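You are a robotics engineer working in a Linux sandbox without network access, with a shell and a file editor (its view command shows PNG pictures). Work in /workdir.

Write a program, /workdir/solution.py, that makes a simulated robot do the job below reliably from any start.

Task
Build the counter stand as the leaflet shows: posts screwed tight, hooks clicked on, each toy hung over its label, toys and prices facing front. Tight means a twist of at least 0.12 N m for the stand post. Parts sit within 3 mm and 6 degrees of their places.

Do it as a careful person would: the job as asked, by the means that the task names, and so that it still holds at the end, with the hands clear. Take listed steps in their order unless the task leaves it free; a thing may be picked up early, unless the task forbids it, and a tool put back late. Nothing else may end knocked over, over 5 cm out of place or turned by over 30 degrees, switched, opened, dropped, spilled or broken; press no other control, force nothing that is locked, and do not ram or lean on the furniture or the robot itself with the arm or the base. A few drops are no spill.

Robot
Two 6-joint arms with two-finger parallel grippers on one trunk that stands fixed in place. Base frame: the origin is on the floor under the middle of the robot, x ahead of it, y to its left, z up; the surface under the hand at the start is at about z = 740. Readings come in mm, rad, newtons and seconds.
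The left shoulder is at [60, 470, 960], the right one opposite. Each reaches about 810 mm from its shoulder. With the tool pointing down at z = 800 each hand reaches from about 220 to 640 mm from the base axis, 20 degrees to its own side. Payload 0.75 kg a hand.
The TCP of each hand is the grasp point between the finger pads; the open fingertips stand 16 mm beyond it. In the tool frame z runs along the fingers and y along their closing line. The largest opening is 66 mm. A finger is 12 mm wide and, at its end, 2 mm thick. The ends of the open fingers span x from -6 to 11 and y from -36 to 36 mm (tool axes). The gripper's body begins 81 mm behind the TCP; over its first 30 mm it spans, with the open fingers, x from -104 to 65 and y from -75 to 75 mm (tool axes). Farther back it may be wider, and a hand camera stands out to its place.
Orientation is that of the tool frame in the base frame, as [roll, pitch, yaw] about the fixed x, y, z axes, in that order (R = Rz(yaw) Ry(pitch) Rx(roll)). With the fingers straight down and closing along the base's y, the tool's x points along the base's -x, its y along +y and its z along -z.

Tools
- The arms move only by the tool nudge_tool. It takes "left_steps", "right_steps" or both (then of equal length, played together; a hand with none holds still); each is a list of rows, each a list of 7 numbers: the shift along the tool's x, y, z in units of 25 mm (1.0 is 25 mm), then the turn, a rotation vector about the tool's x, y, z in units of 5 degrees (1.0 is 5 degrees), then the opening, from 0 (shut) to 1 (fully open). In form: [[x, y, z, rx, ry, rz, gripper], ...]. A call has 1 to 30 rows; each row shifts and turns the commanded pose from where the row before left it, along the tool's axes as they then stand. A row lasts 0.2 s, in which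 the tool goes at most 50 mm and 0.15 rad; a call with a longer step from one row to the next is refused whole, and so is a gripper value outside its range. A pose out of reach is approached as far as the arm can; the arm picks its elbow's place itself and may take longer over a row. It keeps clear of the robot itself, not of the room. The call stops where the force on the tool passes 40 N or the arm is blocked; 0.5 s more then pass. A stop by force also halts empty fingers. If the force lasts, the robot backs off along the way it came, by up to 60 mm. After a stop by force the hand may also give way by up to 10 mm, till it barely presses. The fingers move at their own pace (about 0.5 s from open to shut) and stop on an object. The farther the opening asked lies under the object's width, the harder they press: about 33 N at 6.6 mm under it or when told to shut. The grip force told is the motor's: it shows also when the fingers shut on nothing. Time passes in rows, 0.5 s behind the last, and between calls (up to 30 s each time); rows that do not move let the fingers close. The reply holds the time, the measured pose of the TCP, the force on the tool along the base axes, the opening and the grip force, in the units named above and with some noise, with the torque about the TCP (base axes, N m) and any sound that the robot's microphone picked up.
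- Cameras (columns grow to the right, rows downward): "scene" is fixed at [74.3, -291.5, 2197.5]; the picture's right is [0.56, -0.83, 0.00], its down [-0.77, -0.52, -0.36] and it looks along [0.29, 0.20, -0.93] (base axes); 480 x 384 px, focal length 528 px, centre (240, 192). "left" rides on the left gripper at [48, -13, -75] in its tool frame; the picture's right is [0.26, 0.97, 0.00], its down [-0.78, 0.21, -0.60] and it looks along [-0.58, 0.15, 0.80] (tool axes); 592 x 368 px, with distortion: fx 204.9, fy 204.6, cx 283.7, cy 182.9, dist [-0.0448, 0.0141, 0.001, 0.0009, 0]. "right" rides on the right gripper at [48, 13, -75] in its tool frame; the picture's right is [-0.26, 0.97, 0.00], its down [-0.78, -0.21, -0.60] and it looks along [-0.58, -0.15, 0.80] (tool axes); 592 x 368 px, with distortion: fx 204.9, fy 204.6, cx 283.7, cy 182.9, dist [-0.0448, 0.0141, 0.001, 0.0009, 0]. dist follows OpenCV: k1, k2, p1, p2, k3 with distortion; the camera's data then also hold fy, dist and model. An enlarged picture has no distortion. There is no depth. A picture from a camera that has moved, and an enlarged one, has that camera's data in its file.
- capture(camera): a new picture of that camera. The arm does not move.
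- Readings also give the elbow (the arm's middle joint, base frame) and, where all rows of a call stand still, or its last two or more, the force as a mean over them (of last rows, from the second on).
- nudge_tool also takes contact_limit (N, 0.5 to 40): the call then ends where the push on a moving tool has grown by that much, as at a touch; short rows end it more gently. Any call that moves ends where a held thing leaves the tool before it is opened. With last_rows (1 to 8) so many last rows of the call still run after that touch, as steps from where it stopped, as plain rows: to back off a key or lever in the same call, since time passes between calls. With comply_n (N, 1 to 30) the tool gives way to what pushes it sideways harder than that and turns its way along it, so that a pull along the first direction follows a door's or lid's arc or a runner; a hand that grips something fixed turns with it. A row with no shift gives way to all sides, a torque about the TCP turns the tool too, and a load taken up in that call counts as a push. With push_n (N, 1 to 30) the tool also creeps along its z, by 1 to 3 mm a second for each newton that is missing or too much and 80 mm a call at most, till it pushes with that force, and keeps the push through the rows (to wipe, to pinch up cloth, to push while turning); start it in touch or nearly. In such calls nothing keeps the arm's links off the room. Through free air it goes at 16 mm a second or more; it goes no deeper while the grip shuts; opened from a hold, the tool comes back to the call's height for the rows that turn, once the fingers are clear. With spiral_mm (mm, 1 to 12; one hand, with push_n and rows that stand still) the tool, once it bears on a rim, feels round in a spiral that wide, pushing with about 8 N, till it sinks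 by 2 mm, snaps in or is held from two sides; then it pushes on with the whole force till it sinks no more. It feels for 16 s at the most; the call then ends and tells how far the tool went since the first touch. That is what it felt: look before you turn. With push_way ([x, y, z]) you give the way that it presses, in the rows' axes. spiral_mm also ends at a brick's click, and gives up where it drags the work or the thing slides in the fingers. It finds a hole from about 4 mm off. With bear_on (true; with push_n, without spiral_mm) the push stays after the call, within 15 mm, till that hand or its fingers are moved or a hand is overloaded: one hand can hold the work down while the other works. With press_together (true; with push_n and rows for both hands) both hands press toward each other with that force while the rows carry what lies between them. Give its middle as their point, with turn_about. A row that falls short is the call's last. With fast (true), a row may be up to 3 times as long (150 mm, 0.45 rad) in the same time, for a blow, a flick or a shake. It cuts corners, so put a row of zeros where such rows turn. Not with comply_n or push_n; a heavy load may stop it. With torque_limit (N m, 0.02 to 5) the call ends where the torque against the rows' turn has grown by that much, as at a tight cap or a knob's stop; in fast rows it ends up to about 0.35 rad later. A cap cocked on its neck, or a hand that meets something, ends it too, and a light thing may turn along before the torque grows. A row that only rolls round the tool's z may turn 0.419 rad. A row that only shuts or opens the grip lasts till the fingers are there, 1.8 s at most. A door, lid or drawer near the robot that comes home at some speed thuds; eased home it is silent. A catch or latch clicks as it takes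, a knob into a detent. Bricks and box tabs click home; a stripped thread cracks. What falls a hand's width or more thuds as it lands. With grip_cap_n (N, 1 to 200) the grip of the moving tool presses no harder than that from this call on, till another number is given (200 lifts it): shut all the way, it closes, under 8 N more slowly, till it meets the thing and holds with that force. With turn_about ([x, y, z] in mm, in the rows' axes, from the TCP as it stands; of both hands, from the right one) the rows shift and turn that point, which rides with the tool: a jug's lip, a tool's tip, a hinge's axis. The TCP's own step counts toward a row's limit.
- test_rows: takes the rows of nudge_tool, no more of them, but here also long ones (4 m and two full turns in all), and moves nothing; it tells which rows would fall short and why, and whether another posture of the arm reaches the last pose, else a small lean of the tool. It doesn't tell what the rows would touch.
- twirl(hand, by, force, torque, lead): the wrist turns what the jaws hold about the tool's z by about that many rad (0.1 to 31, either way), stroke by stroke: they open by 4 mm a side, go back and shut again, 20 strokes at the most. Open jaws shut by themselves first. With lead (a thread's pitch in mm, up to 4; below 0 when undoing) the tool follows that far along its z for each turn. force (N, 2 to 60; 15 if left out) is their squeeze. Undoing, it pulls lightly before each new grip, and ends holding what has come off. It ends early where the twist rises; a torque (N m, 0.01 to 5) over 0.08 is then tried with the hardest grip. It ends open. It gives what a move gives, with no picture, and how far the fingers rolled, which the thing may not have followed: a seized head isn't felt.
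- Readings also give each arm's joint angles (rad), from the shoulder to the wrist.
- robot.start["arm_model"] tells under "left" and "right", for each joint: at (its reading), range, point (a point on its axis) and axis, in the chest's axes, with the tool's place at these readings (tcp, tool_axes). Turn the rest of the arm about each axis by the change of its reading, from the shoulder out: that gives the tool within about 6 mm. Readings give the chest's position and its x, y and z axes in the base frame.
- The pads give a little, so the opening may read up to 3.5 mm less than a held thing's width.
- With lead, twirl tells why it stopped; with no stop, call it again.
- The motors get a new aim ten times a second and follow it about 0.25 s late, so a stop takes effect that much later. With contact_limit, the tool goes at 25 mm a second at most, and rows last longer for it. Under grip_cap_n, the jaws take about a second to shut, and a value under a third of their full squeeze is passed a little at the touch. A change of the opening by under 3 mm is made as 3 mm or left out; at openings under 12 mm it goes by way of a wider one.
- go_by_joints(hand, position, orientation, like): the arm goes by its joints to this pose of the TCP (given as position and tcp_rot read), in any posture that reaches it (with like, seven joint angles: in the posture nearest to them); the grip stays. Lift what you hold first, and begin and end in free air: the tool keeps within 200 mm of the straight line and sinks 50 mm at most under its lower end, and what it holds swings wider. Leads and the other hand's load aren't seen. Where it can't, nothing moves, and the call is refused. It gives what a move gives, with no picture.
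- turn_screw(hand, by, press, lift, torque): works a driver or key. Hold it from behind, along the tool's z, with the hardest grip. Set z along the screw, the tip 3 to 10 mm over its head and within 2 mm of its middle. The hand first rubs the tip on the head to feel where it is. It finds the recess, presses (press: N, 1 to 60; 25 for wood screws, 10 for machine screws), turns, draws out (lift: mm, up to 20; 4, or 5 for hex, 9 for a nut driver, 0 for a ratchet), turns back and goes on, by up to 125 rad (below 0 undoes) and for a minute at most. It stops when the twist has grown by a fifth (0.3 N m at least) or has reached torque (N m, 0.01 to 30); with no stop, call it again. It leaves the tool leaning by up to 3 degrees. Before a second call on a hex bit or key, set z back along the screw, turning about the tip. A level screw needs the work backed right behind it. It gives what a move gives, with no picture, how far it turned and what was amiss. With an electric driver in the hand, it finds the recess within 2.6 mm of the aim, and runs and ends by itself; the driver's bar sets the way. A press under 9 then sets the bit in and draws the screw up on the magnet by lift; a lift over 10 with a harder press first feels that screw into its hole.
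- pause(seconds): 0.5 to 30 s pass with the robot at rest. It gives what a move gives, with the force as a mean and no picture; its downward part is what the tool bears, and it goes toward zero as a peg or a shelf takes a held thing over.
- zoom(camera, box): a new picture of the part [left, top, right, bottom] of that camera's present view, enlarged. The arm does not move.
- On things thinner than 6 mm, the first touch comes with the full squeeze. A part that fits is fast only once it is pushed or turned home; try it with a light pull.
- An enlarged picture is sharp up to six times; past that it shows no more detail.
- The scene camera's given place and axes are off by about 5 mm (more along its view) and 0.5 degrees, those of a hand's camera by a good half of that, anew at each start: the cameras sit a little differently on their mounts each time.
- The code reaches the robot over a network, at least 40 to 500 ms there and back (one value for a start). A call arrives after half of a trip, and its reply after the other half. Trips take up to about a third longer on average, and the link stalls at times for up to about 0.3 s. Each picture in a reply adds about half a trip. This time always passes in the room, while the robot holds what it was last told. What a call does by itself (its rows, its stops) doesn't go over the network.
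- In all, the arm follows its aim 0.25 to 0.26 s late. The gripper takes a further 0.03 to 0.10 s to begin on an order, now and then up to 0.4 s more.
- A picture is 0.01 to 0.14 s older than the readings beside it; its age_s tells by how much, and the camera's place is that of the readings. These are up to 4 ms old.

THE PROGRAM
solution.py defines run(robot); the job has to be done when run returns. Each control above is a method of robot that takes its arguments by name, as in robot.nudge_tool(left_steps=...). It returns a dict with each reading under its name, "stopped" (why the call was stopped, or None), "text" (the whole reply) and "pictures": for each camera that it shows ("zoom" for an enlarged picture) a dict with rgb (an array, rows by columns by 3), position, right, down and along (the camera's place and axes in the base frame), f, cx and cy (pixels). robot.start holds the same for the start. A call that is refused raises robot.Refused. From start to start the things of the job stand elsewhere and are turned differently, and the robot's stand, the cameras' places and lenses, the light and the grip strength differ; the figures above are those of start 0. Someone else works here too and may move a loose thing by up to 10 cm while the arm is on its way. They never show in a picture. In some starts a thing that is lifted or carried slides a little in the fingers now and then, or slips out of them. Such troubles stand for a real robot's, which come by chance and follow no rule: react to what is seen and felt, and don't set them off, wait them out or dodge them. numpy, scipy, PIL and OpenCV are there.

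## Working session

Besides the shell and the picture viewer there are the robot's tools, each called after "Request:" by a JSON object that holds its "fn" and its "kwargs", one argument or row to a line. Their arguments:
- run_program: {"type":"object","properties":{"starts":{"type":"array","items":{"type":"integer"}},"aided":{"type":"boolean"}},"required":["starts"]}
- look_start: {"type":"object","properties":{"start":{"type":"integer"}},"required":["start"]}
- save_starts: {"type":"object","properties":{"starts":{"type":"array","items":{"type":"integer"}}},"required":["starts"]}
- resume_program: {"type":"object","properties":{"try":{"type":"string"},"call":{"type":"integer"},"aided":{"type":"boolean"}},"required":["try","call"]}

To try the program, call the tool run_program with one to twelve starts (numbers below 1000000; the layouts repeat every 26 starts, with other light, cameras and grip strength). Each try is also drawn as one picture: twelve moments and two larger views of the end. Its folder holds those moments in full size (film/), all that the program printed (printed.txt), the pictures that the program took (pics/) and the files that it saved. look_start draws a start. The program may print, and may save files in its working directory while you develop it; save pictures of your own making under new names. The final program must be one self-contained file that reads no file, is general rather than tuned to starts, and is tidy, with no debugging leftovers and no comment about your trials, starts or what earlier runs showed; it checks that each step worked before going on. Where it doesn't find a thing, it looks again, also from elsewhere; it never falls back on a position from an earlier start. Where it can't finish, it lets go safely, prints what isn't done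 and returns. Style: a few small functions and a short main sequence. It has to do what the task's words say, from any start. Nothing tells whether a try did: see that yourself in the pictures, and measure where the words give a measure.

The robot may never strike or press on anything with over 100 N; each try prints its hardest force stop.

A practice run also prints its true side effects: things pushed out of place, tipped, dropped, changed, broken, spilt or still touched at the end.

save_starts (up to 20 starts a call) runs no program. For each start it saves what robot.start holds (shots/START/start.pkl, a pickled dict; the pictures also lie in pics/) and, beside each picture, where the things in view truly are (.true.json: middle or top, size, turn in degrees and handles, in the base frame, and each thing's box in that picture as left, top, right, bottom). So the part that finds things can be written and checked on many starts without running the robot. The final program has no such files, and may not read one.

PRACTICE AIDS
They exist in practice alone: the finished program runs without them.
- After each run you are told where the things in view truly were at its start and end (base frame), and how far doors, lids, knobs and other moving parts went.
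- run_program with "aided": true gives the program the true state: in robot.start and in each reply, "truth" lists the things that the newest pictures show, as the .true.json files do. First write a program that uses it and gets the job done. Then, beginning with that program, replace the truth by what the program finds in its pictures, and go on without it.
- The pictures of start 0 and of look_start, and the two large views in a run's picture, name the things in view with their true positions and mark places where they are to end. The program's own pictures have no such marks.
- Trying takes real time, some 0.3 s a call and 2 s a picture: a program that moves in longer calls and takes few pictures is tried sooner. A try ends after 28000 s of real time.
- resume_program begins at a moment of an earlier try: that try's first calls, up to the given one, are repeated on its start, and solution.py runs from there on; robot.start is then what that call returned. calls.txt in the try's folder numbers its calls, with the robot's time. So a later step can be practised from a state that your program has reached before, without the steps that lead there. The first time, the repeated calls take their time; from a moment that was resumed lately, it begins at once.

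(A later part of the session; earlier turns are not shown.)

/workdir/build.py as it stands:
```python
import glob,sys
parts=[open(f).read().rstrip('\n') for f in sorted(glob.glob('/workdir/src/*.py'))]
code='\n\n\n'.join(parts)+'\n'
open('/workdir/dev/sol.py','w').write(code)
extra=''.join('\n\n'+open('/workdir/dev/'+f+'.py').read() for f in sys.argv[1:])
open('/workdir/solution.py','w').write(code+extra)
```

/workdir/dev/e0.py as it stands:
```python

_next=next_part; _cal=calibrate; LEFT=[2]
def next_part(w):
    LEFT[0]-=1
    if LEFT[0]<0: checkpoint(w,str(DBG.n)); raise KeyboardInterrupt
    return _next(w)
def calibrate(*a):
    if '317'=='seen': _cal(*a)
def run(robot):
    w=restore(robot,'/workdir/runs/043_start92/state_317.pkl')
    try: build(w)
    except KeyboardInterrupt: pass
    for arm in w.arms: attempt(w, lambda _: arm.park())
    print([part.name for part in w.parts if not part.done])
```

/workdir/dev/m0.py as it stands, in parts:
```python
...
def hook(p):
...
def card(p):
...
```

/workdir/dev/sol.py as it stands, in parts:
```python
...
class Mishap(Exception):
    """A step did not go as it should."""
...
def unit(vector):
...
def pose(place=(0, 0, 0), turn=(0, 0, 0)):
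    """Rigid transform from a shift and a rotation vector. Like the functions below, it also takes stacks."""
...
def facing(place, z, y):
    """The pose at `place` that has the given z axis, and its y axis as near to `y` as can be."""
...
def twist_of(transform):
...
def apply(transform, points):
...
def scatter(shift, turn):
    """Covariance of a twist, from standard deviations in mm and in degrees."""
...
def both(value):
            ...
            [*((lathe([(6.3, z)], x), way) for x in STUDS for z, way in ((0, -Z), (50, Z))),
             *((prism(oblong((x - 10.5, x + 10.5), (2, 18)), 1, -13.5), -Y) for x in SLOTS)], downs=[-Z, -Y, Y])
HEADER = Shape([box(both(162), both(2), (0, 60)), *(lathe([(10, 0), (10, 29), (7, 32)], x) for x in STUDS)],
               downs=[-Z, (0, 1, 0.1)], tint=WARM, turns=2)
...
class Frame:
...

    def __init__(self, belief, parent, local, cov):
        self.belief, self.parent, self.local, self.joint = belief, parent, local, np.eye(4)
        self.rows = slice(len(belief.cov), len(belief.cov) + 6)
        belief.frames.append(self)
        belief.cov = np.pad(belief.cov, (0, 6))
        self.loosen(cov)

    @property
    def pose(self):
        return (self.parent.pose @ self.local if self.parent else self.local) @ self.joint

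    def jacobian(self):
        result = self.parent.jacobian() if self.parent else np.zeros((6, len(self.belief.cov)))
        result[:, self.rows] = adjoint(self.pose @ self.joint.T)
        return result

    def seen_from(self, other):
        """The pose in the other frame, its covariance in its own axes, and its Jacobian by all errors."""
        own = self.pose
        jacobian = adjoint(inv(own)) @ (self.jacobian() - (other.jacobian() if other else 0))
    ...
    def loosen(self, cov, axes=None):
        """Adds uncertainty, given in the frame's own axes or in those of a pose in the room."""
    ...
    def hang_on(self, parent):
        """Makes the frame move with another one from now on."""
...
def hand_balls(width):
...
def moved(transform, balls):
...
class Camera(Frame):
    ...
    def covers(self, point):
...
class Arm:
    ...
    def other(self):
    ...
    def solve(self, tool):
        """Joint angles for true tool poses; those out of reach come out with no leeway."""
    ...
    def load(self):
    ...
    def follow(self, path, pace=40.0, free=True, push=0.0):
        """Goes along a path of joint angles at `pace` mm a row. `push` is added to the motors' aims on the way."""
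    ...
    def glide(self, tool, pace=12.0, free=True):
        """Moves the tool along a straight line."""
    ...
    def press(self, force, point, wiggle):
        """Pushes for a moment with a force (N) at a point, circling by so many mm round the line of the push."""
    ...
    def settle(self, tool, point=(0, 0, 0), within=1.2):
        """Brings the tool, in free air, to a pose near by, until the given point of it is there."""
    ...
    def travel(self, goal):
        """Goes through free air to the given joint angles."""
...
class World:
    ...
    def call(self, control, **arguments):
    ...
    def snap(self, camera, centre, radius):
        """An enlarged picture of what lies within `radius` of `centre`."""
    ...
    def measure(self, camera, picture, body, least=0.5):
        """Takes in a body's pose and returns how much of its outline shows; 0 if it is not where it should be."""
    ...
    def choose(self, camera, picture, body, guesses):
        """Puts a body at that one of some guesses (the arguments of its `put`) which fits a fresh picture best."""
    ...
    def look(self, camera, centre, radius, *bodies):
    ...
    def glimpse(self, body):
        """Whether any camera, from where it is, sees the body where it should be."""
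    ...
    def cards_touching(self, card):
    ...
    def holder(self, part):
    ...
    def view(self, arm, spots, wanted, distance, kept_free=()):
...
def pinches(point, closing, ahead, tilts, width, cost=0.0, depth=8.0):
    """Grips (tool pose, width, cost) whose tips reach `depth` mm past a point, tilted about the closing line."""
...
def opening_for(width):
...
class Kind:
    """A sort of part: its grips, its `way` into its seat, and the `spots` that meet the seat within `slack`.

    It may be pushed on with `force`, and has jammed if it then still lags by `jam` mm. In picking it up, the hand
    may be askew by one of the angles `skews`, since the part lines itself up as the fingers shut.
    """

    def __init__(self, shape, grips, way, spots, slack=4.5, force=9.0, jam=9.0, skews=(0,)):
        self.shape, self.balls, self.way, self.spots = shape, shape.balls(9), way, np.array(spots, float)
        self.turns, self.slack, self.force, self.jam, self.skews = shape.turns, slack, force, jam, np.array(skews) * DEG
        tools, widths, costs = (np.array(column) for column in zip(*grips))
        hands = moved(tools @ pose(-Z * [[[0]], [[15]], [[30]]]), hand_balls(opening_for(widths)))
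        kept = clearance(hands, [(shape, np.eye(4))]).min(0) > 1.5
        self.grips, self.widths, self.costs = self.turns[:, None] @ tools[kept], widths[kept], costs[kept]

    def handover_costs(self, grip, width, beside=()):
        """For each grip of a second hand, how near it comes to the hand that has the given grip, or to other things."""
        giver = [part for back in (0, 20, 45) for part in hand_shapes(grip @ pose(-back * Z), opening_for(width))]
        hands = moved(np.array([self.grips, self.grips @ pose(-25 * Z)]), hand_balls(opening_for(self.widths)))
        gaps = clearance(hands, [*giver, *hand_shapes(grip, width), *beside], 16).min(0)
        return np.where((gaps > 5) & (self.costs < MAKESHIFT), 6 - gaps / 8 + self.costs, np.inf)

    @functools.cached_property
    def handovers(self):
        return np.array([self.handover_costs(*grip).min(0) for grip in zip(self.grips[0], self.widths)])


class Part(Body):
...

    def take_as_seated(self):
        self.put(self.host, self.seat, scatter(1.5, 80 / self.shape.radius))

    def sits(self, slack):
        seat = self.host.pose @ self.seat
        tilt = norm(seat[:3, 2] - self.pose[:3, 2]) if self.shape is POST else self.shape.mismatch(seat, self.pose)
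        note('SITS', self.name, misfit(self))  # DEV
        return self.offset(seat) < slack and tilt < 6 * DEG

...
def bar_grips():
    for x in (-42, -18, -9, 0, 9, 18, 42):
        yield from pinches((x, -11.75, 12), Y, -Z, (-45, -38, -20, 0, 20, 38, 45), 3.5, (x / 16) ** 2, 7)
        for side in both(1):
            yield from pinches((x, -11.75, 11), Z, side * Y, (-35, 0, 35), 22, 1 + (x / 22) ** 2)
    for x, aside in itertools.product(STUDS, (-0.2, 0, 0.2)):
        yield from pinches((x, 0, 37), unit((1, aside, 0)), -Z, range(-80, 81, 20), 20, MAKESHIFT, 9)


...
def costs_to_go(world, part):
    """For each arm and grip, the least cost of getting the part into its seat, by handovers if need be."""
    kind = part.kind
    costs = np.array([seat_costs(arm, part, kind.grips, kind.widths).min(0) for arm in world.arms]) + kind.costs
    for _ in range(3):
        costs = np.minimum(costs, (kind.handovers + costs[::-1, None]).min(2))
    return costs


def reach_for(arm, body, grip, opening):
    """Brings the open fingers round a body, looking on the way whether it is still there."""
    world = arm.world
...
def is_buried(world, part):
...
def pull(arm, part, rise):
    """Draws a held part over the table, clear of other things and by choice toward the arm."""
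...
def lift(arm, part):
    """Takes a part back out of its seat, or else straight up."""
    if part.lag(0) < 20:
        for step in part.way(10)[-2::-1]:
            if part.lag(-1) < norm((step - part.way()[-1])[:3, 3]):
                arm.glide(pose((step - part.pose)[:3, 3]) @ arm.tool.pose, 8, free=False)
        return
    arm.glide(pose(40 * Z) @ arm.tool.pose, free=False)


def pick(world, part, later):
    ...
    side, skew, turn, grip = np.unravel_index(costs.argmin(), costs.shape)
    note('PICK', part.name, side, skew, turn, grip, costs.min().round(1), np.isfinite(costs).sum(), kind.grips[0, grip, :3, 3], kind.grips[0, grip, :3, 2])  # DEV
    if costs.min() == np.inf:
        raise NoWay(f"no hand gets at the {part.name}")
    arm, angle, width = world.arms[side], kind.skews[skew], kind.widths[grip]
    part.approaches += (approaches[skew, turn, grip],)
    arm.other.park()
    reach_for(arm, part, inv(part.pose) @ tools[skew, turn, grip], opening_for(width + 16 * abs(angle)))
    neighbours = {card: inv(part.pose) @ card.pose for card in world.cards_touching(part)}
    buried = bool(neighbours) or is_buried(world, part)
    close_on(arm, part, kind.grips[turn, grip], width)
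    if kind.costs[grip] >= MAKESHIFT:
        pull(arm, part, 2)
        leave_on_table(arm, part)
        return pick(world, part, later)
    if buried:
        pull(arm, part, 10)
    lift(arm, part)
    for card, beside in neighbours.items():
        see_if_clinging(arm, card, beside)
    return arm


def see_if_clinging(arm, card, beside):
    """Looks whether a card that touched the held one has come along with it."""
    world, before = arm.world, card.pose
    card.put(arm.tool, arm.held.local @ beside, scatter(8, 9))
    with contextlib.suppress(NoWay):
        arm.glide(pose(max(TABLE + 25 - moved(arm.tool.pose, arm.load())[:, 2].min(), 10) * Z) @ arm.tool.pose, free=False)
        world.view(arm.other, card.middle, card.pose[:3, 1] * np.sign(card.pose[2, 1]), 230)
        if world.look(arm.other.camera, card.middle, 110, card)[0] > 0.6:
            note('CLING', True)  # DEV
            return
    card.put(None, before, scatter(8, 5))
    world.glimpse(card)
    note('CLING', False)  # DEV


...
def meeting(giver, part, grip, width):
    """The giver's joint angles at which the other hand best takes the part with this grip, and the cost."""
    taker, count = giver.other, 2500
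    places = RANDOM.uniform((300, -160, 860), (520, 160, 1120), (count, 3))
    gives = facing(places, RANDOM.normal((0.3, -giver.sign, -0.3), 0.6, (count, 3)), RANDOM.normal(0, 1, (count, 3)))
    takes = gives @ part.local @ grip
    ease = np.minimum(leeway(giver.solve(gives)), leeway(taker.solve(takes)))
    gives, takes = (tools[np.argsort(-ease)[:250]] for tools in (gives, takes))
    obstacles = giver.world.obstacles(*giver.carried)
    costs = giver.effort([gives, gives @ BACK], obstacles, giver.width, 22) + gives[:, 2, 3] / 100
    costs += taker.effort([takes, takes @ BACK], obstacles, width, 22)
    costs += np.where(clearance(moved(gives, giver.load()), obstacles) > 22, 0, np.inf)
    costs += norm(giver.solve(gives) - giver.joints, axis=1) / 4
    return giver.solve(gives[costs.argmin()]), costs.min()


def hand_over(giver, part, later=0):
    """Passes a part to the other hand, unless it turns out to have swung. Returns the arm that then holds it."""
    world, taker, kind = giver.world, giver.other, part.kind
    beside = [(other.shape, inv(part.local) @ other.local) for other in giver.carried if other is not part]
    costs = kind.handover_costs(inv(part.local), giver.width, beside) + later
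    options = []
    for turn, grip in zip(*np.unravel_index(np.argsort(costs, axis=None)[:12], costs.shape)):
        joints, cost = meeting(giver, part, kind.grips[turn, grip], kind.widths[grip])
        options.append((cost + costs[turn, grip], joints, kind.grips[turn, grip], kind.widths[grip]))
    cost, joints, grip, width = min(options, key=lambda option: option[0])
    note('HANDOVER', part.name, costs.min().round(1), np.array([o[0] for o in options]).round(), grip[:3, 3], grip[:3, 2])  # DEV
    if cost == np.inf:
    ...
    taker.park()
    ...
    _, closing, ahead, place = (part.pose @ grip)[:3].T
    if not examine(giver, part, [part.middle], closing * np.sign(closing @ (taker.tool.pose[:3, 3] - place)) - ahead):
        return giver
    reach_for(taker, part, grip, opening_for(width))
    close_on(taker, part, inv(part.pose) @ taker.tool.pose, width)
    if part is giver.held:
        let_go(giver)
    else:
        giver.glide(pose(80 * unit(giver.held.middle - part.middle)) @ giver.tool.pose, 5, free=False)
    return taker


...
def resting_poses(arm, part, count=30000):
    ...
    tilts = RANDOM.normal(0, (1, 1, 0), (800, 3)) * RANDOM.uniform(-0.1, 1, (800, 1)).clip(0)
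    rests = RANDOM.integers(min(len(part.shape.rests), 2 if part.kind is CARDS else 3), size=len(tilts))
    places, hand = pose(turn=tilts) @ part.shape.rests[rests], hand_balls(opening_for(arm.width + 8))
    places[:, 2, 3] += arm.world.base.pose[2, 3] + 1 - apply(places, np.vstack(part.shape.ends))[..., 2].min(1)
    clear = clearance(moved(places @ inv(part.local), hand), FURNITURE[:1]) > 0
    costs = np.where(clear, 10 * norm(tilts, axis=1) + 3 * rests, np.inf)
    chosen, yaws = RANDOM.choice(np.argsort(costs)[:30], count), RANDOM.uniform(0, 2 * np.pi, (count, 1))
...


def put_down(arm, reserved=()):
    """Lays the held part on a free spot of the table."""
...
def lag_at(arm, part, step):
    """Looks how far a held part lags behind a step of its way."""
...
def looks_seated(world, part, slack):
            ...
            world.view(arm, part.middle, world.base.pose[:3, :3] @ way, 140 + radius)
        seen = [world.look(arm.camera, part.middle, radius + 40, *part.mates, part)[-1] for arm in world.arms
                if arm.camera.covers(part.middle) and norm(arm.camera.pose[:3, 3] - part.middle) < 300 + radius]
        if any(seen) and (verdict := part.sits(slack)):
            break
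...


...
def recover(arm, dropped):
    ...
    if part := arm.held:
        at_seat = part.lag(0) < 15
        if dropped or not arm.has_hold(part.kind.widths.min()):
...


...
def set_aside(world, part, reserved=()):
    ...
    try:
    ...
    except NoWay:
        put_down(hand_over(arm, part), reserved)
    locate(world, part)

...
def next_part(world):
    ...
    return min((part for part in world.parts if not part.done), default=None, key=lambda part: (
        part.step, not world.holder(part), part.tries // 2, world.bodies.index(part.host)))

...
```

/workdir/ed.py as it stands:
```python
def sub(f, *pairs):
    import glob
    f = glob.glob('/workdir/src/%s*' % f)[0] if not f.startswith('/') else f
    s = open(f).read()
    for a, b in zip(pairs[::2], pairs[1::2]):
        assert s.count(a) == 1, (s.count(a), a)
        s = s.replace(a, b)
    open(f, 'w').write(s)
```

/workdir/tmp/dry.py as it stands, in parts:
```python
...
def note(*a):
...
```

```bash
cd /workdir; grep -n "merit" -B8 -A4 src/40* | head -60
PYTHONPATH=. python - <<'EOF'
from ed import sub
sub('20', "downs=[-Z, -Y, Y])\nHEADER", "downs=[-Z, Y, -Y])\nHEADER")
sub('70',
'''            yield from pinches((x, -11.75, 11), Z, side * Y, (-35, 0, 35), 22, 1 + (x / 22) ** 2)
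''','''            yield from pinches((x, -11.75, 11), Z, side * Y, (-35, 0, 35), 22, 1 + (x / 22) ** 2)
    yield from pinches((0, -11.75, 11), Z, -Y, [0], 22, 5, 1.5)
''',
'''    @functools.cached_property
    def handovers(self):''','''    def resting_costs(self):
        """For each grip, how much the hand is in the way of putting the part squarely on the table."""
        hands = moved(self.shape.rests[:2, None] @ self.grips[0], hand_balls(opening_for(self.widths + 8)))
        return ((hands[..., 3] - hands[..., 2]).max(-1).clip(0, 10) + [[0], [3]]).min(0)

    @functools.cached_property
    def handovers(self):''',
'''    def take_as_seated(self):''','''    @property
    def at_seat(self):
        return self.known and self.lag(0) < 18

    def take_as_seated(self):''',
'''        seat = self.host.pose @ self.seat
        tilt =''','''        seat = self.host.pose @ self.seat
        if self.shape is CARD:  # It may hang a little farther along the hook.
            seat = self.host.pose @ pose(np.clip(self.local[1, 3] - self.seat[1, 3], -8, 8) * Y) @ self.seat
        tilt =''')
sub('80',
"    if part.lag(0) < 20:\n", "    if part.at_seat:\n",
"at_seat = part.lag(0) < 15", "at_seat = part.at_seat",
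"buried = bool(neighbours) or is_buried(world, part)", "buried = not part.at_seat and (bool(neighbours) or is_buried(world, part))",
'''        see_if_clinging(arm, card, beside)
    return arm
''','''        if not (abs(beside[1, 3]) < 5 and beside[1, 1] > 0.995 and comes_along(arm, card, beside)):
            card.put(None, lay @ beside, scatter(8, 5))
            world.glimpse(card)
    return arm
''',
'''    neighbours = {card: inv(part.pose) @ card.pose for card in world.cards_touching(part)}
''','''    lay, neighbours = part.pose, {card: inv(part.pose) @ card.pose for card in world.cards_touching(part)}
''',
'''def see_if_clinging(arm, card, beside):
    """Looks whether a card that touched the held one has come along with it."""
    world, before = arm.world, card.pose
    card.put(arm.tool, arm.held.local @ beside, scatter(8, 9))
    with contextlib.suppress(NoWay):
        arm.glide(pose(max(TABLE + 25 - moved(arm.tool.pose, arm.load())[:, 2].min(), 10) * Z) @ arm.tool.pose, free=False)
        world.view(arm.other, card.middle, card.pose[:3, 1] * np.sign(card.pose[2, 1]), 230)
        if world.look(arm.other.camera, card.middle, 110, card)[0] > 0.6:
            note('CLING', True)  # DEV
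            return
    card.put(None, before, scatter(8, 5))
    world.glimpse(card)
    note('CLING', False)  # DEV
''','''def comes_along(arm, card, beside):
    """Whether a card that lay flush beside the held one is wedged into it."""
    world, held, camera = arm.world, arm.held, arm.other.camera
    card.put(held, beside, scatter(2.5, 3))
    held.loosen(SLIP / 4, arm.tool.pose)
    card.hang_on(arm.tool)
    with contextlib.suppress(NoWay):
        arm.travel(meeting(arm, card, facing(130 * Y, -Y, X), WIDEST)[0])
        world.view(arm.other, [held.middle, card.middle], card.pose[:3, 1], 230)
        shares = world.look(camera, (held.middle + card.middle) / 2, 130, held, card)
        note('CLING', shares, twist_of(inv(held.pose @ beside) @ card.pose))  # DEV
        return shares[1] > 0
    return False
''',
'''        giver.glide(pose(80 * unit(giver.held.middle - part.middle)) @ giver.tool.pose, 5, free=False)
    return taker
''','''        pull_apart(world)
    return taker


def pull_apart(world):
    """Parts two wedged cards, one in each hand, by a light and steady pull."""
    starts, gained = [arm.tool.pose for arm in world.arms], 0
    way = unit((starts[1] - starts[0])[:3, 3])
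    for _ in range(60):
        for arm, start, side in zip(world.arms, starts, both(1)):
            arm.follow([arm.goal, arm.solve(pose(side * (gained / 2 + 17) * way) @ start)], 5, free=False)
        world.call("pause", seconds=10)
        gained = np.diff([(arm.tool.pose - start)[:3, 3] @ way for arm, start in zip(world.arms, starts)])[0]
        note('APART', gained, *(arm.force for arm in world.arms))  # DEV
        if gained > 75:
            return
    raise Mishap("the cards do not come apart")
''',
'''    rests = RANDOM.integers(min(len(part.shape.rests), 2 if part.kind is CARDS else 3), size=len(tilts))
''','''    rests = RANDOM.integers(3 if part.kind in (BARS, HOOKS) else 2, size=len(tilts))
''',
'''np.where(clear, 10 * norm(tilts, axis=1) + 3 * rests, np.inf)''',
'''np.where(clear, (10 if part.kind in (CARDS, HOOKS) else 30) * norm(tilts, axis=1) + 3 * rests, np.inf)''',
'''    kind = part.kind
    for step, ahead in enumerate(unit(np.diff(part.way()[:, :3, 3], axis=0)), 1):
        arm.glide(part.way()[step] @ inv(part.local), 5, free=False)
        forces = [kind.force, kind.force / 2]
        while (lag := lag_at(arm, part, step)) > kind.jam / 2 and forces:
            arm.press(forces.pop() * ahead, apply(part.pose, kind.spots.mean(0)), 2)
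        if lag > kind.jam:
            return
''','''    kind, spot = part.kind, part.kind.spots.mean(0)
    for step, ahead in enumerate(unit(np.diff(part.way()[:, :3, 3], axis=0)), 1):
        arm.glide(part.way()[step] @ inv(part.local), 5, free=False)
        forces = [kind.force, kind.force / 2]
        while (lag := lag_at(arm, part, step)) > (2.2 if kind is CARDS else kind.jam / 2) and forces:
            force, short = forces.pop(), apply(part.way()[step] - part.pose, spot) @ ahead
            if kind is CARDS and short < 4.5:  # The hook does not guide a card, so the hand has to.
                arm.settle(part.way()[step] @ inv(part.local), apply(part.local, spot))
            else:
                arm.press(force * ahead, apply(part.pose, spot), 2)
        if lag > kind.jam:
            return
''',
'''        seen = [world.look(arm.camera, part.middle, radius + 40, *part.mates, part)[-1] for arm in world.arms
                if arm.camera.covers(part.middle) and norm(arm.camera.pose[:3, 3] - part.middle) < 300 + radius]
''','''        cameras = [arm.camera for arm in world.arms
                   if arm.camera.covers(part.middle) and norm(arm.camera.pose[:3, 3] - part.middle) < 300 + radius]
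        if cameras and part.kind is CARDS:  # It may have been brushed round on its hook.
            world.choose(cameras[0], world.snap(cameras[0], part.middle, radius + 40), part,
                         [(part.host, part.seat @ pose(turn=yaw * DEG * Z), scatter(3, (2, 3, 3 + abs(yaw) / 10)))
                          for yaw in (0, -30, 30, -48, 48)])
        seen = [world.look(camera, part.middle, radius + 40, *part.mates, part)[-1] for camera in cameras]
''')
sub('87', "put_down(hand_over(arm, part), reserved)", "put_down(hand_over(arm, part, part.kind.resting_costs()), reserved)")
sub('90', "part.step, not world.holder(part), part.tries // 2,", "part.step, not world.holder(part), not part.at_seat, part.tries // 2,")
EOF
cat dry; cat dev/dry.py 2>/dev/null | head -80
```

```text
30-
31-@dataclass
32-class Fit:
33-    """A pose in the camera, the share of the outline that shows there, and the pose's information matrix."""
34-    pose: np.ndarray
35-    share: float
36-    weight: np.ndarray
37-    surprise: float
38:    merit: float
39-
40-
41-class Picture:
42-    """An enlarged picture, which is free of distortion."""
--
165-        rounds = 1 + np.digitize((warp @ cov * warp).sum() / 8, [4 ** 2, 14 ** 2, 50 ** 2])
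166-        for k in range(rounds):
167-            found = self.distinct([result for _, placed in found for result in
168-                                   self.search(shape, placed, cov / 8 ** k, screens, 30 if k else 30 * rounds)],
169-                                  corners, 3)
170-
171-        def best_of(poses):
172-            fits = [self.refine(shape, placed, expected, cov, screens) for placed in poses]
173:            return max(fits, key=lambda fit: fit.merit)
174-
175-        best = best_of([*(placed for _, placed in found), expected])
176-        if shape.repeats and cov[0, 0] > 10 ** 2:
177-            best = best_of([best.pose, *(best.pose @ shift for shift in shape.repeats)])
#!/bin/bash
cd /workdir; export OMP_NUM_THREADS=1 OPENBLAS_NUM_THREADS=1; rm -f tmp/route_*.pkl
printf '%s\n' "$@" | xargs -P2 -I{} sh -c 'python tmp/dry.py {} > tmp/d_{}.txt 2>&1'
for s in "$@"; do if grep -q Traceback tmp/d_$s.txt; then echo $s; tail -4 tmp/d_$s.txt; break; fi; cat tmp/d_$s.txt; done | sed -E 's/^ +[0-9]+ MISHAP(.*) \[[-0-9.np(), float]*\]$/  M\1/' | uniq -c | sed -E 's/^ +1 //' | cut -c1-${W:-250}
```

```bash
cd /workdir; python build.py dbg x e1; time V='CLING|APART|DOWN|ASIDE' ./dry 17 25; python rs.py 046_start129 773 2; grep -n "INSTALL" runs/046_start129/log.txt | sed -n 7,12p; grep -n "INSTALL" runs/046_start106/log.txt | sed -n 7,12p
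```

```text
17
  File "<string>", line 1086, in choose
  File "<string>", line 1084, in merit
  File "<string>", line 1068, in match
AttributeError: 'NoneType' object has no attribute 'fit'
820:[685 1419s c88] INSTALL hook 6 0
889:[734 1500s c91] INSTALL toy card 7 0
953:[773 1560s c95] INSTALL toy card 10 0
1002:[817 1666s c100] INSTALL toy card 10 1
1133:[961 1969s c119] INSTALL toy card 8 0
1268:[1061 2129s c136] INSTALL toy card 10 2
920:[806 1647s c92] INSTALL hook 6 0
1022:[872 1744s c96] INSTALL toy card 7 0
1041:[890 1786s c98] INSTALL toy card 7 1
1154:[987 1961s c124] INSTALL toy card 9 0
1217:[1046 2090s c129] INSTALL toy card 9 1
1260:[1084 2195s c138] INSTALL toy card 9 2
real	1m28.058s
user	1m50.570s
sys	0m5.507s
```

```bash
cd /workdir; cat tmp/dry.py
```

```text
# offline dry run with perfect execution: dry.py STATEFILE...
exec(open('/workdir/tmp/h.py').read())
import time
V=os.environ.get('V','MISHAP')
import re
class D: n=0; hand=0; tow=0; log=[]
def note(*a):
    if a[0]=='HANDOVER': D.log.append('H')
    if a[0]=='TOW': D.log.append('T')
    if a[0]=='ASIDE': D.log.append(' A:'+a[1][:4])
    if a[0]=='SWING': D.log.append('s%d'%a[2])
    if a[0]=='INSTALL': D.log.append(' '+a[1][:2])
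    if re.search(V,str(a[0])): print('   ',D.n,*a,flush=True)
def checkpoint(*a): pass
def _follow(s,path,*a,**k):
    D.n+=1; s.joints=s.goal=np.array(path[-1])
    for link,bend in zip(s.links,bends(s.joints)): link.joint=bend
Arm.follow=_follow
def _grip(s,o):
    D.n+=1; s.opening=float(o); s.width=s.opening if o else sys._getframe(1).f_locals.get('width',0)*1.0
    s.moment=[0,0,.1]; s.strength=0; s.squeeze=float(os.environ.get('SQ',22))
Arm.grip=_grip
def _look(s,c,ce,r,*b): D.n+=1; return [0 if sys._getframe(1).f_code.co_name=='see_if_clinging' and not os.environ.get('CLING') else 1]*len(b)
World.look=_look; World.glimpse=lambda s,b:_look(s,0,0,0,b); World.call=lambda *a,**k:None; World.snap=lambda *a:None; World.measure=lambda *a:1
def find(w,bodies):
    D.n+=25
    for b in bodies: b.known=True
    return True
Frame.loosen=lambda *a:None
def _press(s,*a): s.world.heard+='snap'
Arm.press=_press
_route=Arm.route
def _r(s,g):
    try: return _route(s,g)
    except NoWay:
        e=np.array([s.joints,g]); o=s.world.obstacles(s); nm={id(v):k for k,v in _named().items()}
        near=[[nm.get(id(x[0])) for x in o if s.room(q,[x],load=s.load())<20] for q in e]
        print('      ROUTE',s.side,[sys._getframe(k).f_code.co_name for k in (2,3,4)],s.held and s.held.name,s.room(e,o,load=s.load()),leeway(e),near,s.poses(e)[6][:,:3,3].round().tolist()); dump((s.world,s,g),'/workdir/tmp/route_%s_%d.pkl'%(f,D.n)); raise
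Arm.route=_r
_print=print
def print(*a,**k):
    if a[0]!='Mishap:': _print(*a,**k)
if __name__=='__main__':
  for f in sys.argv[1:]:
    w=restore(None,f if '/' in f else '/workdir/tmp/seen/%s.pkl'%f); D.n=0; D.log=[]; t=time.time()
    for p,st in zip(w.parts,[2,2,3,4,4,4,4,5,5,6,6,7,7,7,7,8]): p.turned=0; p.step=st; p.home=p.host.home@p.seat
    if not hasattr(w,'brinks'): w.brinks=[(BRINK, facing((-a * c, -b * c, 0), Z, (a, b, 0))) for a, b, c in pickle.load(open('/workdir/tmp/brinks.pkl','rb')).get(int(f),[])]
    a=topdown(w); b0=w.base.pose
    build(w)
    print(f,b0[:2,3].round(),round(turn_of(b0)[2]/DEG),'->',w.base.pose[:2,3].round(),round(turn_of(w.base.pose)[2]/DEG),D.n,'calls %.0fs'%(time.time()-t),''.join(D.log),'NOT DONE',[p.name for p in w.parts if not p.done],flush=True)
    cv2.imwrite('/workdir/tmp/dry_%s.png'%f.split('/')[-1],np.hstack([a,topdown(w)]))
```

Request:
{"fn": "resume_program", "kwargs": {
  "try": "046_start129",
  "call": 773
}}

```text
start 129: the program ran to its end; ended at 1956 s after 141 calls; force stops 0; side effects: none; picture: runs/049_start129/film.png
truly, at the start (base frame, mm): stand base middle [491.0, 70.0, 752.0], turned -88.0 degrees; hook bar middle [349.0, 101.0, 765.0], turned -90.0 degrees; yellow toy card middle [372.0, 595.0, 751.0], turned 137.0 degrees; blue toy card middle [473.0, 433.0, 751.0], turned -5.0 degrees; green toy card middle [446.0, 352.0, 751.0], turned 9.0 degrees; pink toy card middle [259.0, 435.0, 756.0], turned -165.0 degrees; price ticket holder middle [285.0, -331.0, 753.0], turned 135.0 degrees; price ticket holder middle [291.0, -177.0, 753.0], turned -86.0 degrees; price ticket holder middle [235.0, -210.0, 753.0], turned 131.0 degrees; price ticket holder middle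 [355.0, -197.0, 753.0], turned -29.0 degrees; header sign middle [263.0, 80.0, 770.0], turned -81.0 degrees; stand post middle [604.0, 391.0, 864.0], turned -107.0 degrees; stand post middle [583.0, 318.0, 864.0], turned -107.0 degrees; display hook middle [506.0, -166.0, 782.0], turned -90.0 degrees; display hook middle [506.0, -212.0, 782.0], turned -90.0 degrees; display hook middle [506.0, -258.0, 782.0], turned -90.0 degrees
truly, at the end (base frame, mm): stand base middle [496.0, 70.0, 752.0], turned -88.0 degrees; hook bar middle [536.0, 71.0, 917.0], turned -88.0 degrees; yellow toy card middle [480.0, 197.0, 853.0], turned -88.0 degrees; blue toy card middle [483.0, 112.0, 853.0], turned -88.0 degrees; green toy card middle [491.0, -429.0, 751.0], turned -137.0 degrees; pink toy card middle [259.0, 435.0, 756.0], turned -165.0 degrees; price ticket holder middle [285.0, -331.0, 753.0], turned 135.0 degrees; price ticket holder middle [291.0, -177.0, 753.0], turned -86.0 degrees; price ticket holder middle [235.0, -210.0, 753.0], turned 131.0 degrees; price ticket holder middle [355.0, -197.0, 753.0], turned -29.0 degrees; header sign middle [263.0, 80.0, 770.0], turned -81.0 degrees; stand post middle [543.0, -101.0, 862.0], turned -131.0 degrees; stand post middle [532.0, 243.0, 862.0], turned 151.0 degrees; display hook middle [483.0, 197.0, 918.0], turned -88.0 degrees; display hook middle [486.0, 112.0, 918.0], turned -88.0 degrees; display hook middle [489.0, 27.0, 918.0], turned -88.0 degrees
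['toy card', 'toy card', 'price holder', 'price holder', 'price holder', 'price holder', 'header']
```

```bash
cd /workdir; sed -i "s/'see_if_clinging'/'comes_along'/; s/World.look=_look;/World.look=_look; World.choose=lambda *a:None;/" tmp/dry.py; ./lg 049_start129 'INSTALL|MISHAP|STEP|SITS|PICK|CLING|APART|GRIP|DOWN' 150; python rs.py 046_start106 987 3
```

```text
773 INSTALL toy card 10 0
773 PICK toy card 0 4 0 46 12.5 66 [-39.9 0 -53.95] [0.71 0 0.71]
782 GRIP toy card 1.6 7.8 33.2
787 CLING [np.float64(0.8657330463184731), np.float64(0.9612531861598002)] [0.37 -1.01 0.5 0.02 0 0]
804 GRIP toy card 1.6 0.2 33.1
807 APART 2.91108358560086 [1.5 -6.6 5.4] [0.7 8.5 -6.8]
810 APART 4.536646663227636 [2.4 -8.1 5.6] [0 8.7 -7.4]
813 APART 6.146136724509413 [1.8 -7.2 6.1] [-1.3 7.8 -7.4]
816 APART 8.057488104698379 [2.2 -7.8 6.2] [-0.6 8.3 -9.5]
819 APART 9.901010241603537 [1.1 -7.7 6.4] [-0.4 7.6 -7.2]
822 APART 11.744923644265665 [2.2 -8.2 5.7] [-1.9 7.5 -8]
825 APART 13.820985337779636 [0.9 -6.1 6.5] [-1.2 7.4 -7.5]
828 APART 16.342794592080246 [2.5 -6.9 6.3] [-0.2 6.7 -8.3]
831 APART 18.49765998137073 [1.3 -7.4 5.8] [-0.9 8.5 -8.1]
834 APART 21.00595160989206 [2.2 -6.6 6.2] [-3.1 7.4 -8.3]
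837 APART 46.970997972216836 [0.4 0 0.7] [1.3 0.5 -2.2]
840 APART 80.95657667698805 [0.4 -0.2 0] [-0.6 -1.1 -0.5]
840 DOWN toy card 212 -10.6 45 [501 -443 777.] [0.07 0.92 0.38]
861 GRIP toy card 1.6 0.2 33.0
879 GRIP toy card 1.6 0.4 32.8
901 STEP 1 ([[-0.1, -37.9, 7.5]], [0.1, 0.1, -0.1]) [-1.4 0 -1]
904 STEP 2 ([[-0.5, -24.3, 2.9]], [-0.2, 0.3, -0.2]) [-3 1.9 -1.2]
907 STEP 3 ([[-0.8, 0.0, 2.6]], [0.0, 0.1, 0.0]) [-0.8 -0.1 -0.1]
912 SITS toy card ([[-1.2, -0.5, 0.4]], [1.6, -1.6, 0.4])
```

Request:
{"fn": "resume_program", "kwargs": {
  "try": "046_start106",
  "call": 987
}}

```text
start 106: the program ran to its end; ended at 2139 s after 87 calls; force stops 0; side effects: none; picture: runs/050_start106/film.png
truly, at the start (base frame, mm): stand base middle [506.0, 27.0, 752.0], turned -100.0 degrees; hook bar middle [647.0, -58.0, 765.0], turned 90.0 degrees; yellow toy card middle [500.0, 290.0, 751.0], turned 120.0 degrees; blue toy card middle [706.0, 357.0, 751.0], turned -124.0 degrees; green toy card middle [668.0, 438.0, 751.0], turned -154.0 degrees; pink toy card middle [292.0, 450.0, 751.0], turned 145.0 degrees; price ticket holder middle [553.0, -407.0, 753.0], turned 2.0 degrees; price ticket holder middle [339.0, -171.0, 753.0], turned -11.0 degrees; price ticket holder middle [409.0, -341.0, 753.0], turned -115.0 degrees; price ticket holder middle [465.0, -315.0, 753.0], turned 90.0 degrees; header sign middle [335.0, 98.0, 770.0], turned 78.0 degrees; stand post middle [536.0, 447.0, 864.0], turned -106.0 degrees; stand post middle [515.0, 374.0, 864.0], turned -106.0 degrees; display hook middle [536.0, -226.0, 769.0], turned -89.0 degrees; display hook middle [556.0, -262.0, 782.0], turned -90.0 degrees; display hook middle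 [556.0, -308.0, 782.0], turned -90.0 degrees
truly, at the end (base frame, mm): stand base middle [503.0, 28.0, 752.0], turned -101.0 degrees; hook bar middle [543.0, 20.0, 917.0], turned -101.0 degrees; yellow toy card middle [514.0, 156.0, 853.0], turned -102.0 degrees; blue toy card middle [411.0, -20.0, 761.0], turned -150.0 degrees; green toy card middle [413.0, 70.0, 757.0], turned -180.0 degrees; pink toy card middle [292.0, 450.0, 751.0], turned 145.0 degrees; price ticket holder middle [553.0, -407.0, 753.0], turned 2.0 degrees; price ticket holder middle [339.0, -171.0, 753.0], turned -11.0 degrees; price ticket holder middle [409.0, -341.0, 753.0], turned -115.0 degrees; price ticket holder middle [465.0, -315.0, 753.0], turned 90.0 degrees; header sign middle [334.0, 98.0, 770.0], turned 78.0 degrees; stand post middle [513.0, -149.0, 862.0], turned -103.0 degrees; stand post middle [576.0, 189.0, 862.0], turned -141.0 degrees; display hook middle [471.0, -96.0, 918.0], turned -101.0 degrees; display hook middle [519.0, 155.0, 918.0], turned -101.0 degrees; display hook middle [503.0, 71.0, 918.0], turned -101.0 degrees
Mishap: stopped in row 4 (left hand): the held thing left the tool; the commanded pose is now the measured one
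Mishap: the toy card is not where it was
Mishap: the toy card is not where it was
['toy card', 'toy card', 'toy card', 'price holder', 'price holder', 'price holder', 'price holder', 'header']
```

```bash
cd /workdir; ./lg 050_start106 '.' 170 987 1012 | head -60; cat fm
```

```text
987 CHECKPOINT 987
987 INSTALL toy card 9 0
987 PICK toy card 0 3 0 80 14.0 8 [33.3 0 52.58] [-0.97 0 -0.26]
988 move r 2 1969.6s tcp [40.7 -249.3 1119.2] miss [0.9 0.4 0.1] dq [-4.3 -2.6 1.6 0 -4.6 -2.4] F [-1.3 -0.8 0.3] w 66.0
990 move l 4 6.7s tcp [617 336 795.9] miss [0.1 0.2 3.1] dq [-2.4 -2 -2.3 2.9 12.2 -10.5] F [-3.5 1 1.1] w 24.5
991 PRINT toy card 0 [0.47 0.68 0.47 0.46] [0.68 0.01 0.02 0.01]
991 fit l_toy_card ok 0.77 sur 0.5 inno [-0.2 -0.5 0 0.1 0.3 0.1] at [706 356.6 753]
992 move l 4 2.4s tcp [635.2 352.3 779.3] miss [1.4 3 1.1] dq [5.6 -0.6 -1.8 2.2 0.5 -1.1] F [-0.9 0.6 -0.2] w 24.5
993 move l 2 1.7s tcp [633.8 348.6 777.4] miss [0.1 -0.7 -0.8] dq [-1.7 3.1 -1.7 3.6 1.2 1] F [0.2 0.1 -0.5] w 24.5
994 PRINT toy card 0 [0.4 0.6 0.39 0.4] [0.6 0.02 0.02 0.01]
994 fit l_toy_card ok 0.75 sur 0.0 inno [0 -0.1 0.1 0 0 0] at [705.9 356.6 753]
995 move l 3 2.2s tcp [646.3 361 771.4] miss [1.5 1.9 3.6] dq [3.1 -3.9 -3.2 -0.2 5.2 -0.7] F [-4 1.8 1.6] w 24.5
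996 move l 2 1.6s tcp [646 359.4 768.4] miss [1.2 0.3 0.6] dq [1.5 -0.1 0.4 8.7 -3.6 -6.8] F [3.4 -1.4 -1.2] w 24.5
997 GRIP toy card 1.6 7.2 33.2
997 PULL 14 7.298367039108378
998 move l 9 3.4s tcp [589 324.8 796.3] miss [5.5 1.8 8.1] dq [5.6 -6.5 -6.2 21 7.6 4.7] F [1.3 0.8 4.7] w 2.3
999 move l 6 2.3s tcp [589.1 325.4 833.8] miss [0.2 0.6 -2.5] dq [0.9 6.6 -3.1 0 1.2 -1.9] F [0.4 -0.1 -1.2] w 0.4
1001 move l 4 7.9s tcp [316.6 -51.9 969.9] miss [0.4 -0.4 -4.3] dq [0.4 8.7 -1.8 -0.1 -0.1 3.2] F [0.1 -0.5 -0.8] w 0.4
1002 move r 2 3.6s tcp [317.8 -106.7 1099.8] miss [-1.1 1 -5.1] dq [3.2 8.9 2.5 0.2 3.8 6.8] F [-0.9 0 -1] w 66.0
1003 fit r_toy_card ok 0.82 sur 17.5 inno [-2 -9.2 -15.8 -0.7 3.4 12.5] at [332.3 -114.3 924.8]
1003 fit r_toy_card FAIL 0.49 sur 1.3 inno [2.3 0.2 -0.2 -3.4 1.2 -0.1] at [395.4 -68.2 966.8]
1003 CLING [np.float64(0.8195463613795567), 0] [0.01 -0.02 0 0 0 0]
1004 fit s_toy_card FAIL 0.02 sur 0.2 inno [-0.5 -0.6 -1.9 0.7 1.9 -1.6] at [668.2 436.8 753.1]
1005 fit r_toy_card FAIL 0.06 sur 1.2 inno [-1.2 -0.9 -4.5 1.1 -0.1 -6.1] at [668.2 436.8 753.1]
1005 SEAT inf
1005 HANDOVER toy card 10.2 [21 22 21 22 22 22 21 21 23 22 22 23.] [-30.66 0 -60.05] [-0.26 0 0.97]
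1006 move r 2 5.8s tcp [41.8 -250.6 1120] miss [1.8 -0.5 0.1] dq [-6.6 -3.5 2.4 -1.3 -1 -2.3] F [0 -1.5 -0.8] w 66.0
1007 move l 2 4.5s tcp [321.4 -23.5 921.8] miss [14.5 0.3 22.4] dq [21.1 -23.9 -12.9 34.2 19.6 12.3] F [2.8 2.5 10.3] w 13.6
1009 move r 2 8.8s tcp [293.5 -189.6 917.9] miss [-8.2 3.5 -0.8] dq [21 -5 11.5 2.6 -3.9 10.8] F [-0.1 -0.3 -0.9] w 66.0
1010 fit r_toy_card FAIL 0.14 sur 0.4 inno [-0.4 -0.4 0.4 -0.9 -0.6 -1.3] at [344.1 -98.1 913.5]
1011 move r 2 2.8s tcp [300.3 -195.6 908.1] miss [-3.1 2.2 -0.3] dq [12.5 -5.8 3.6 5.5 -8.8 10.1] F [0 -0.5 -3] w 66.0
1012 fit r_toy_card ok 0.55 sur 16.7 inno [-6 10.4 -30.9 0.1 -0.2 -13.3] at [396.5 -93.4 877.1]
#!/bin/bash
# usage: fm RUN from-to [from-to ...]   (env P=regex, N=max, C=cols, S=scale)
d=runs/$1; shift
files=""
for r in "$@"; do a=${r%-*}; b=${r#*-}; files="$files $(ls $d/fits/*.jpg | grep -E "${P:-.}" | awk -F/ -v a=$a -v b=$b '{n=substr($4,1,4)+0; if (n>=a&&n<=b) print}')"; done
python mont.py ${O:-tmp/m.png} ${C:-3} ${S:-0.75} $(echo $files | tr ' ' '\n' | head -${N:-12})
```

View /workdir/runs/050_start106/film.png

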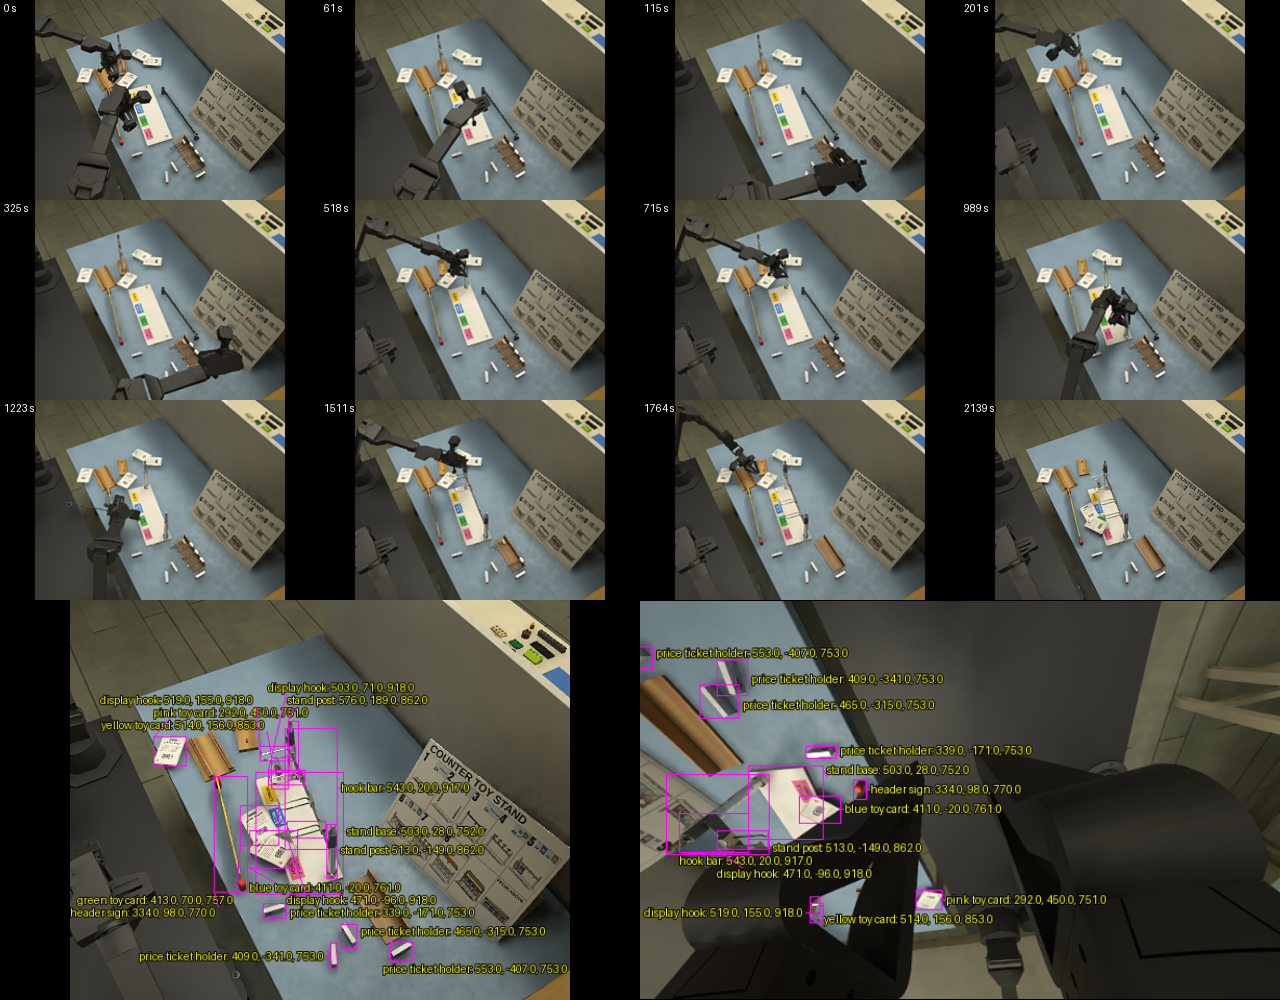

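```bash
cd /workdir; C=2 S=1 ./fm 050_start106 1003-1003 1010-1012; ./lg 049_start129 'fit' 170 786 788
```

```text
787 fit r_toy_card ok 0.87 sur 0.9 inno [-2 1.7 1.5 -0.5 -4.9 0.9] at [342.3 -104.4 908.1]
787 fit r_toy_card ok 0.96 sur 0.4 inno [0.4 -1.7 0.3 1.8 0 -0.1] at [301.2 -137 841]
```

View /workdir/tmp/m.png

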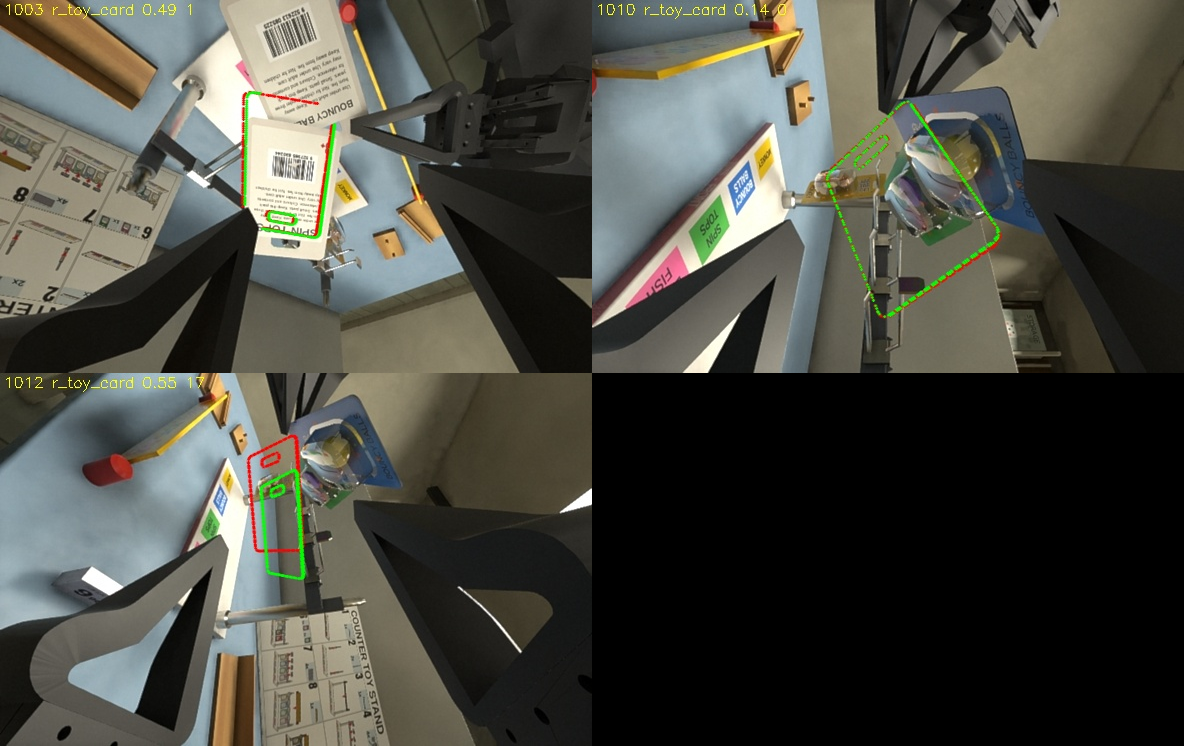

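```bash
cd /workdir; PYTHONPATH=. python - <<'EOF'
from ed import sub
sub('80',
'''    card.put(held, beside, scatter(2.5, 3))
    held.loosen(SLIP / 4, arm.tool.pose)
''','''    card.put(held, beside, scatter(6, 6))
    held.loosen(SLIP, arm.tool.pose)
''',
'''        world.view(arm.other, [held.middle, card.middle], card.pose[:3, 1], 230)
        shares = world.look(camera, (held.middle + card.middle) / 2, 130, held, card)
        note('CLING', shares, twist_of(inv(held.pose @ beside) @ card.pose))  # DEV
        return shares[1] > 0
    return False
''','''        for aside in (0, 0.5):
            world.view(arm.other, [held.middle, card.middle], card.pose[:3, 1] + RANDOM.normal(0, aside, 3), 280)
            picture = world.snap(camera, (held.middle + card.middle) / 2, 150)
            world.measure(camera, picture, held, 0.7)
            if world.measure(camera, picture, card, 0.7):
                note('CLING', twist_of(inv(held.pose @ beside) @ card.pose))  # DEV
                return True
    note('CLING', False)  # DEV
    return False
''',
'''    costs += norm(giver.solve(gives) - giver.joints, axis=1) / 4
''','''    swinging = abs(np.cross(giver.load()[:, :3].mean(0) - 12 * Z, gives[:, 2, :3])[:, 1])
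    costs += norm(giver.solve(gives) - giver.joints, axis=1) / 4 + (swinging / 50) ** 2
''',
'''    beside = [(other.shape, inv(part.local) @ other.local) for other in giver.carried if other is not part]
    costs = kind.handover_costs(inv(part.local), giver.width, beside) + later
''','''    beside = {card: inv(part.local) @ card.local for card in giver.carried if card is not part}
    costs = kind.handover_costs(inv(part.local), giver.width, [(CARD, placed) for placed in beside.values()]) + later
''',
''' - ahead):
        return giver
''',''' - ahead):
        for card, placed in beside.items():
            card.local = part.local @ placed
        return giver
''')
EOF
python rs.py 046_start106 987 3
```

```text
(no output)
```

Request:
{"fn": "resume_program", "kwargs": {
  "try": "046_start106",
  "call": 987
}}

```text
start 106: the program ran to its end; ended at 2424 s after 180 calls; force stops 0; side effects: ps toy3 is still touched; picture: runs/051_start106/film.png
truly, at the start (base frame, mm): stand base middle [506.0, 27.0, 752.0], turned -100.0 degrees; hook bar middle [647.0, -58.0, 765.0], turned 90.0 degrees; yellow toy card middle [500.0, 290.0, 751.0], turned 120.0 degrees; blue toy card middle [706.0, 357.0, 751.0], turned -124.0 degrees; green toy card middle [668.0, 438.0, 751.0], turned -154.0 degrees; pink toy card middle [292.0, 450.0, 751.0], turned 145.0 degrees; price ticket holder middle [553.0, -407.0, 753.0], turned 2.0 degrees; price ticket holder middle [339.0, -171.0, 753.0], turned -11.0 degrees; price ticket holder middle [409.0, -341.0, 753.0], turned -115.0 degrees; price ticket holder middle [465.0, -315.0, 753.0], turned 90.0 degrees; header sign middle [335.0, 98.0, 770.0], turned 78.0 degrees; stand post middle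 [536.0, 447.0, 864.0], turned -106.0 degrees; stand post middle [515.0, 374.0, 864.0], turned -106.0 degrees; display hook middle [536.0, -226.0, 769.0], turned -89.0 degrees; display hook middle [556.0, -262.0, 782.0], turned -90.0 degrees; display hook middle [556.0, -308.0, 782.0], turned -90.0 degrees
truly, at the end (base frame, mm): stand base middle [503.0, 28.0, 752.0], turned -101.0 degrees; hook bar middle [543.0, 20.0, 917.0], turned -101.0 degrees; yellow toy card middle [514.0, 156.0, 853.0], turned -102.0 degrees; blue toy card middle [500.0, 72.0, 853.0], turned -101.0 degrees; green toy card middle [52.0, -262.0, 1057.0], turned 89.0 degrees; pink toy card middle [292.0, 450.0, 751.0], turned 145.0 degrees; price ticket holder middle [553.0, -407.0, 753.0], turned 2.0 degrees; price ticket holder middle [339.0, -171.0, 753.0], turned -11.0 degrees; price ticket holder middle [409.0, -341.0, 753.0], turned -115.0 degrees; price ticket holder middle [465.0, -315.0, 753.0], turned 90.0 degrees; header sign middle [335.0, 98.0, 770.0], turned 78.0 degrees; stand post middle [513.0, -149.0, 862.0], turned -103.0 degrees; stand post middle [576.0, 189.0, 862.0], turned -141.0 degrees; display hook middle [472.0, -96.0, 918.0], turned -101.0 degrees; display hook middle [519.0, 155.0, 918.0], turned -101.0 degrees; display hook middle [503.0, 71.0, 918.0], turned -101.0 degrees
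['toy card', 'toy card', 'price holder', 'price holder', 'price holder', 'price holder', 'header']
```

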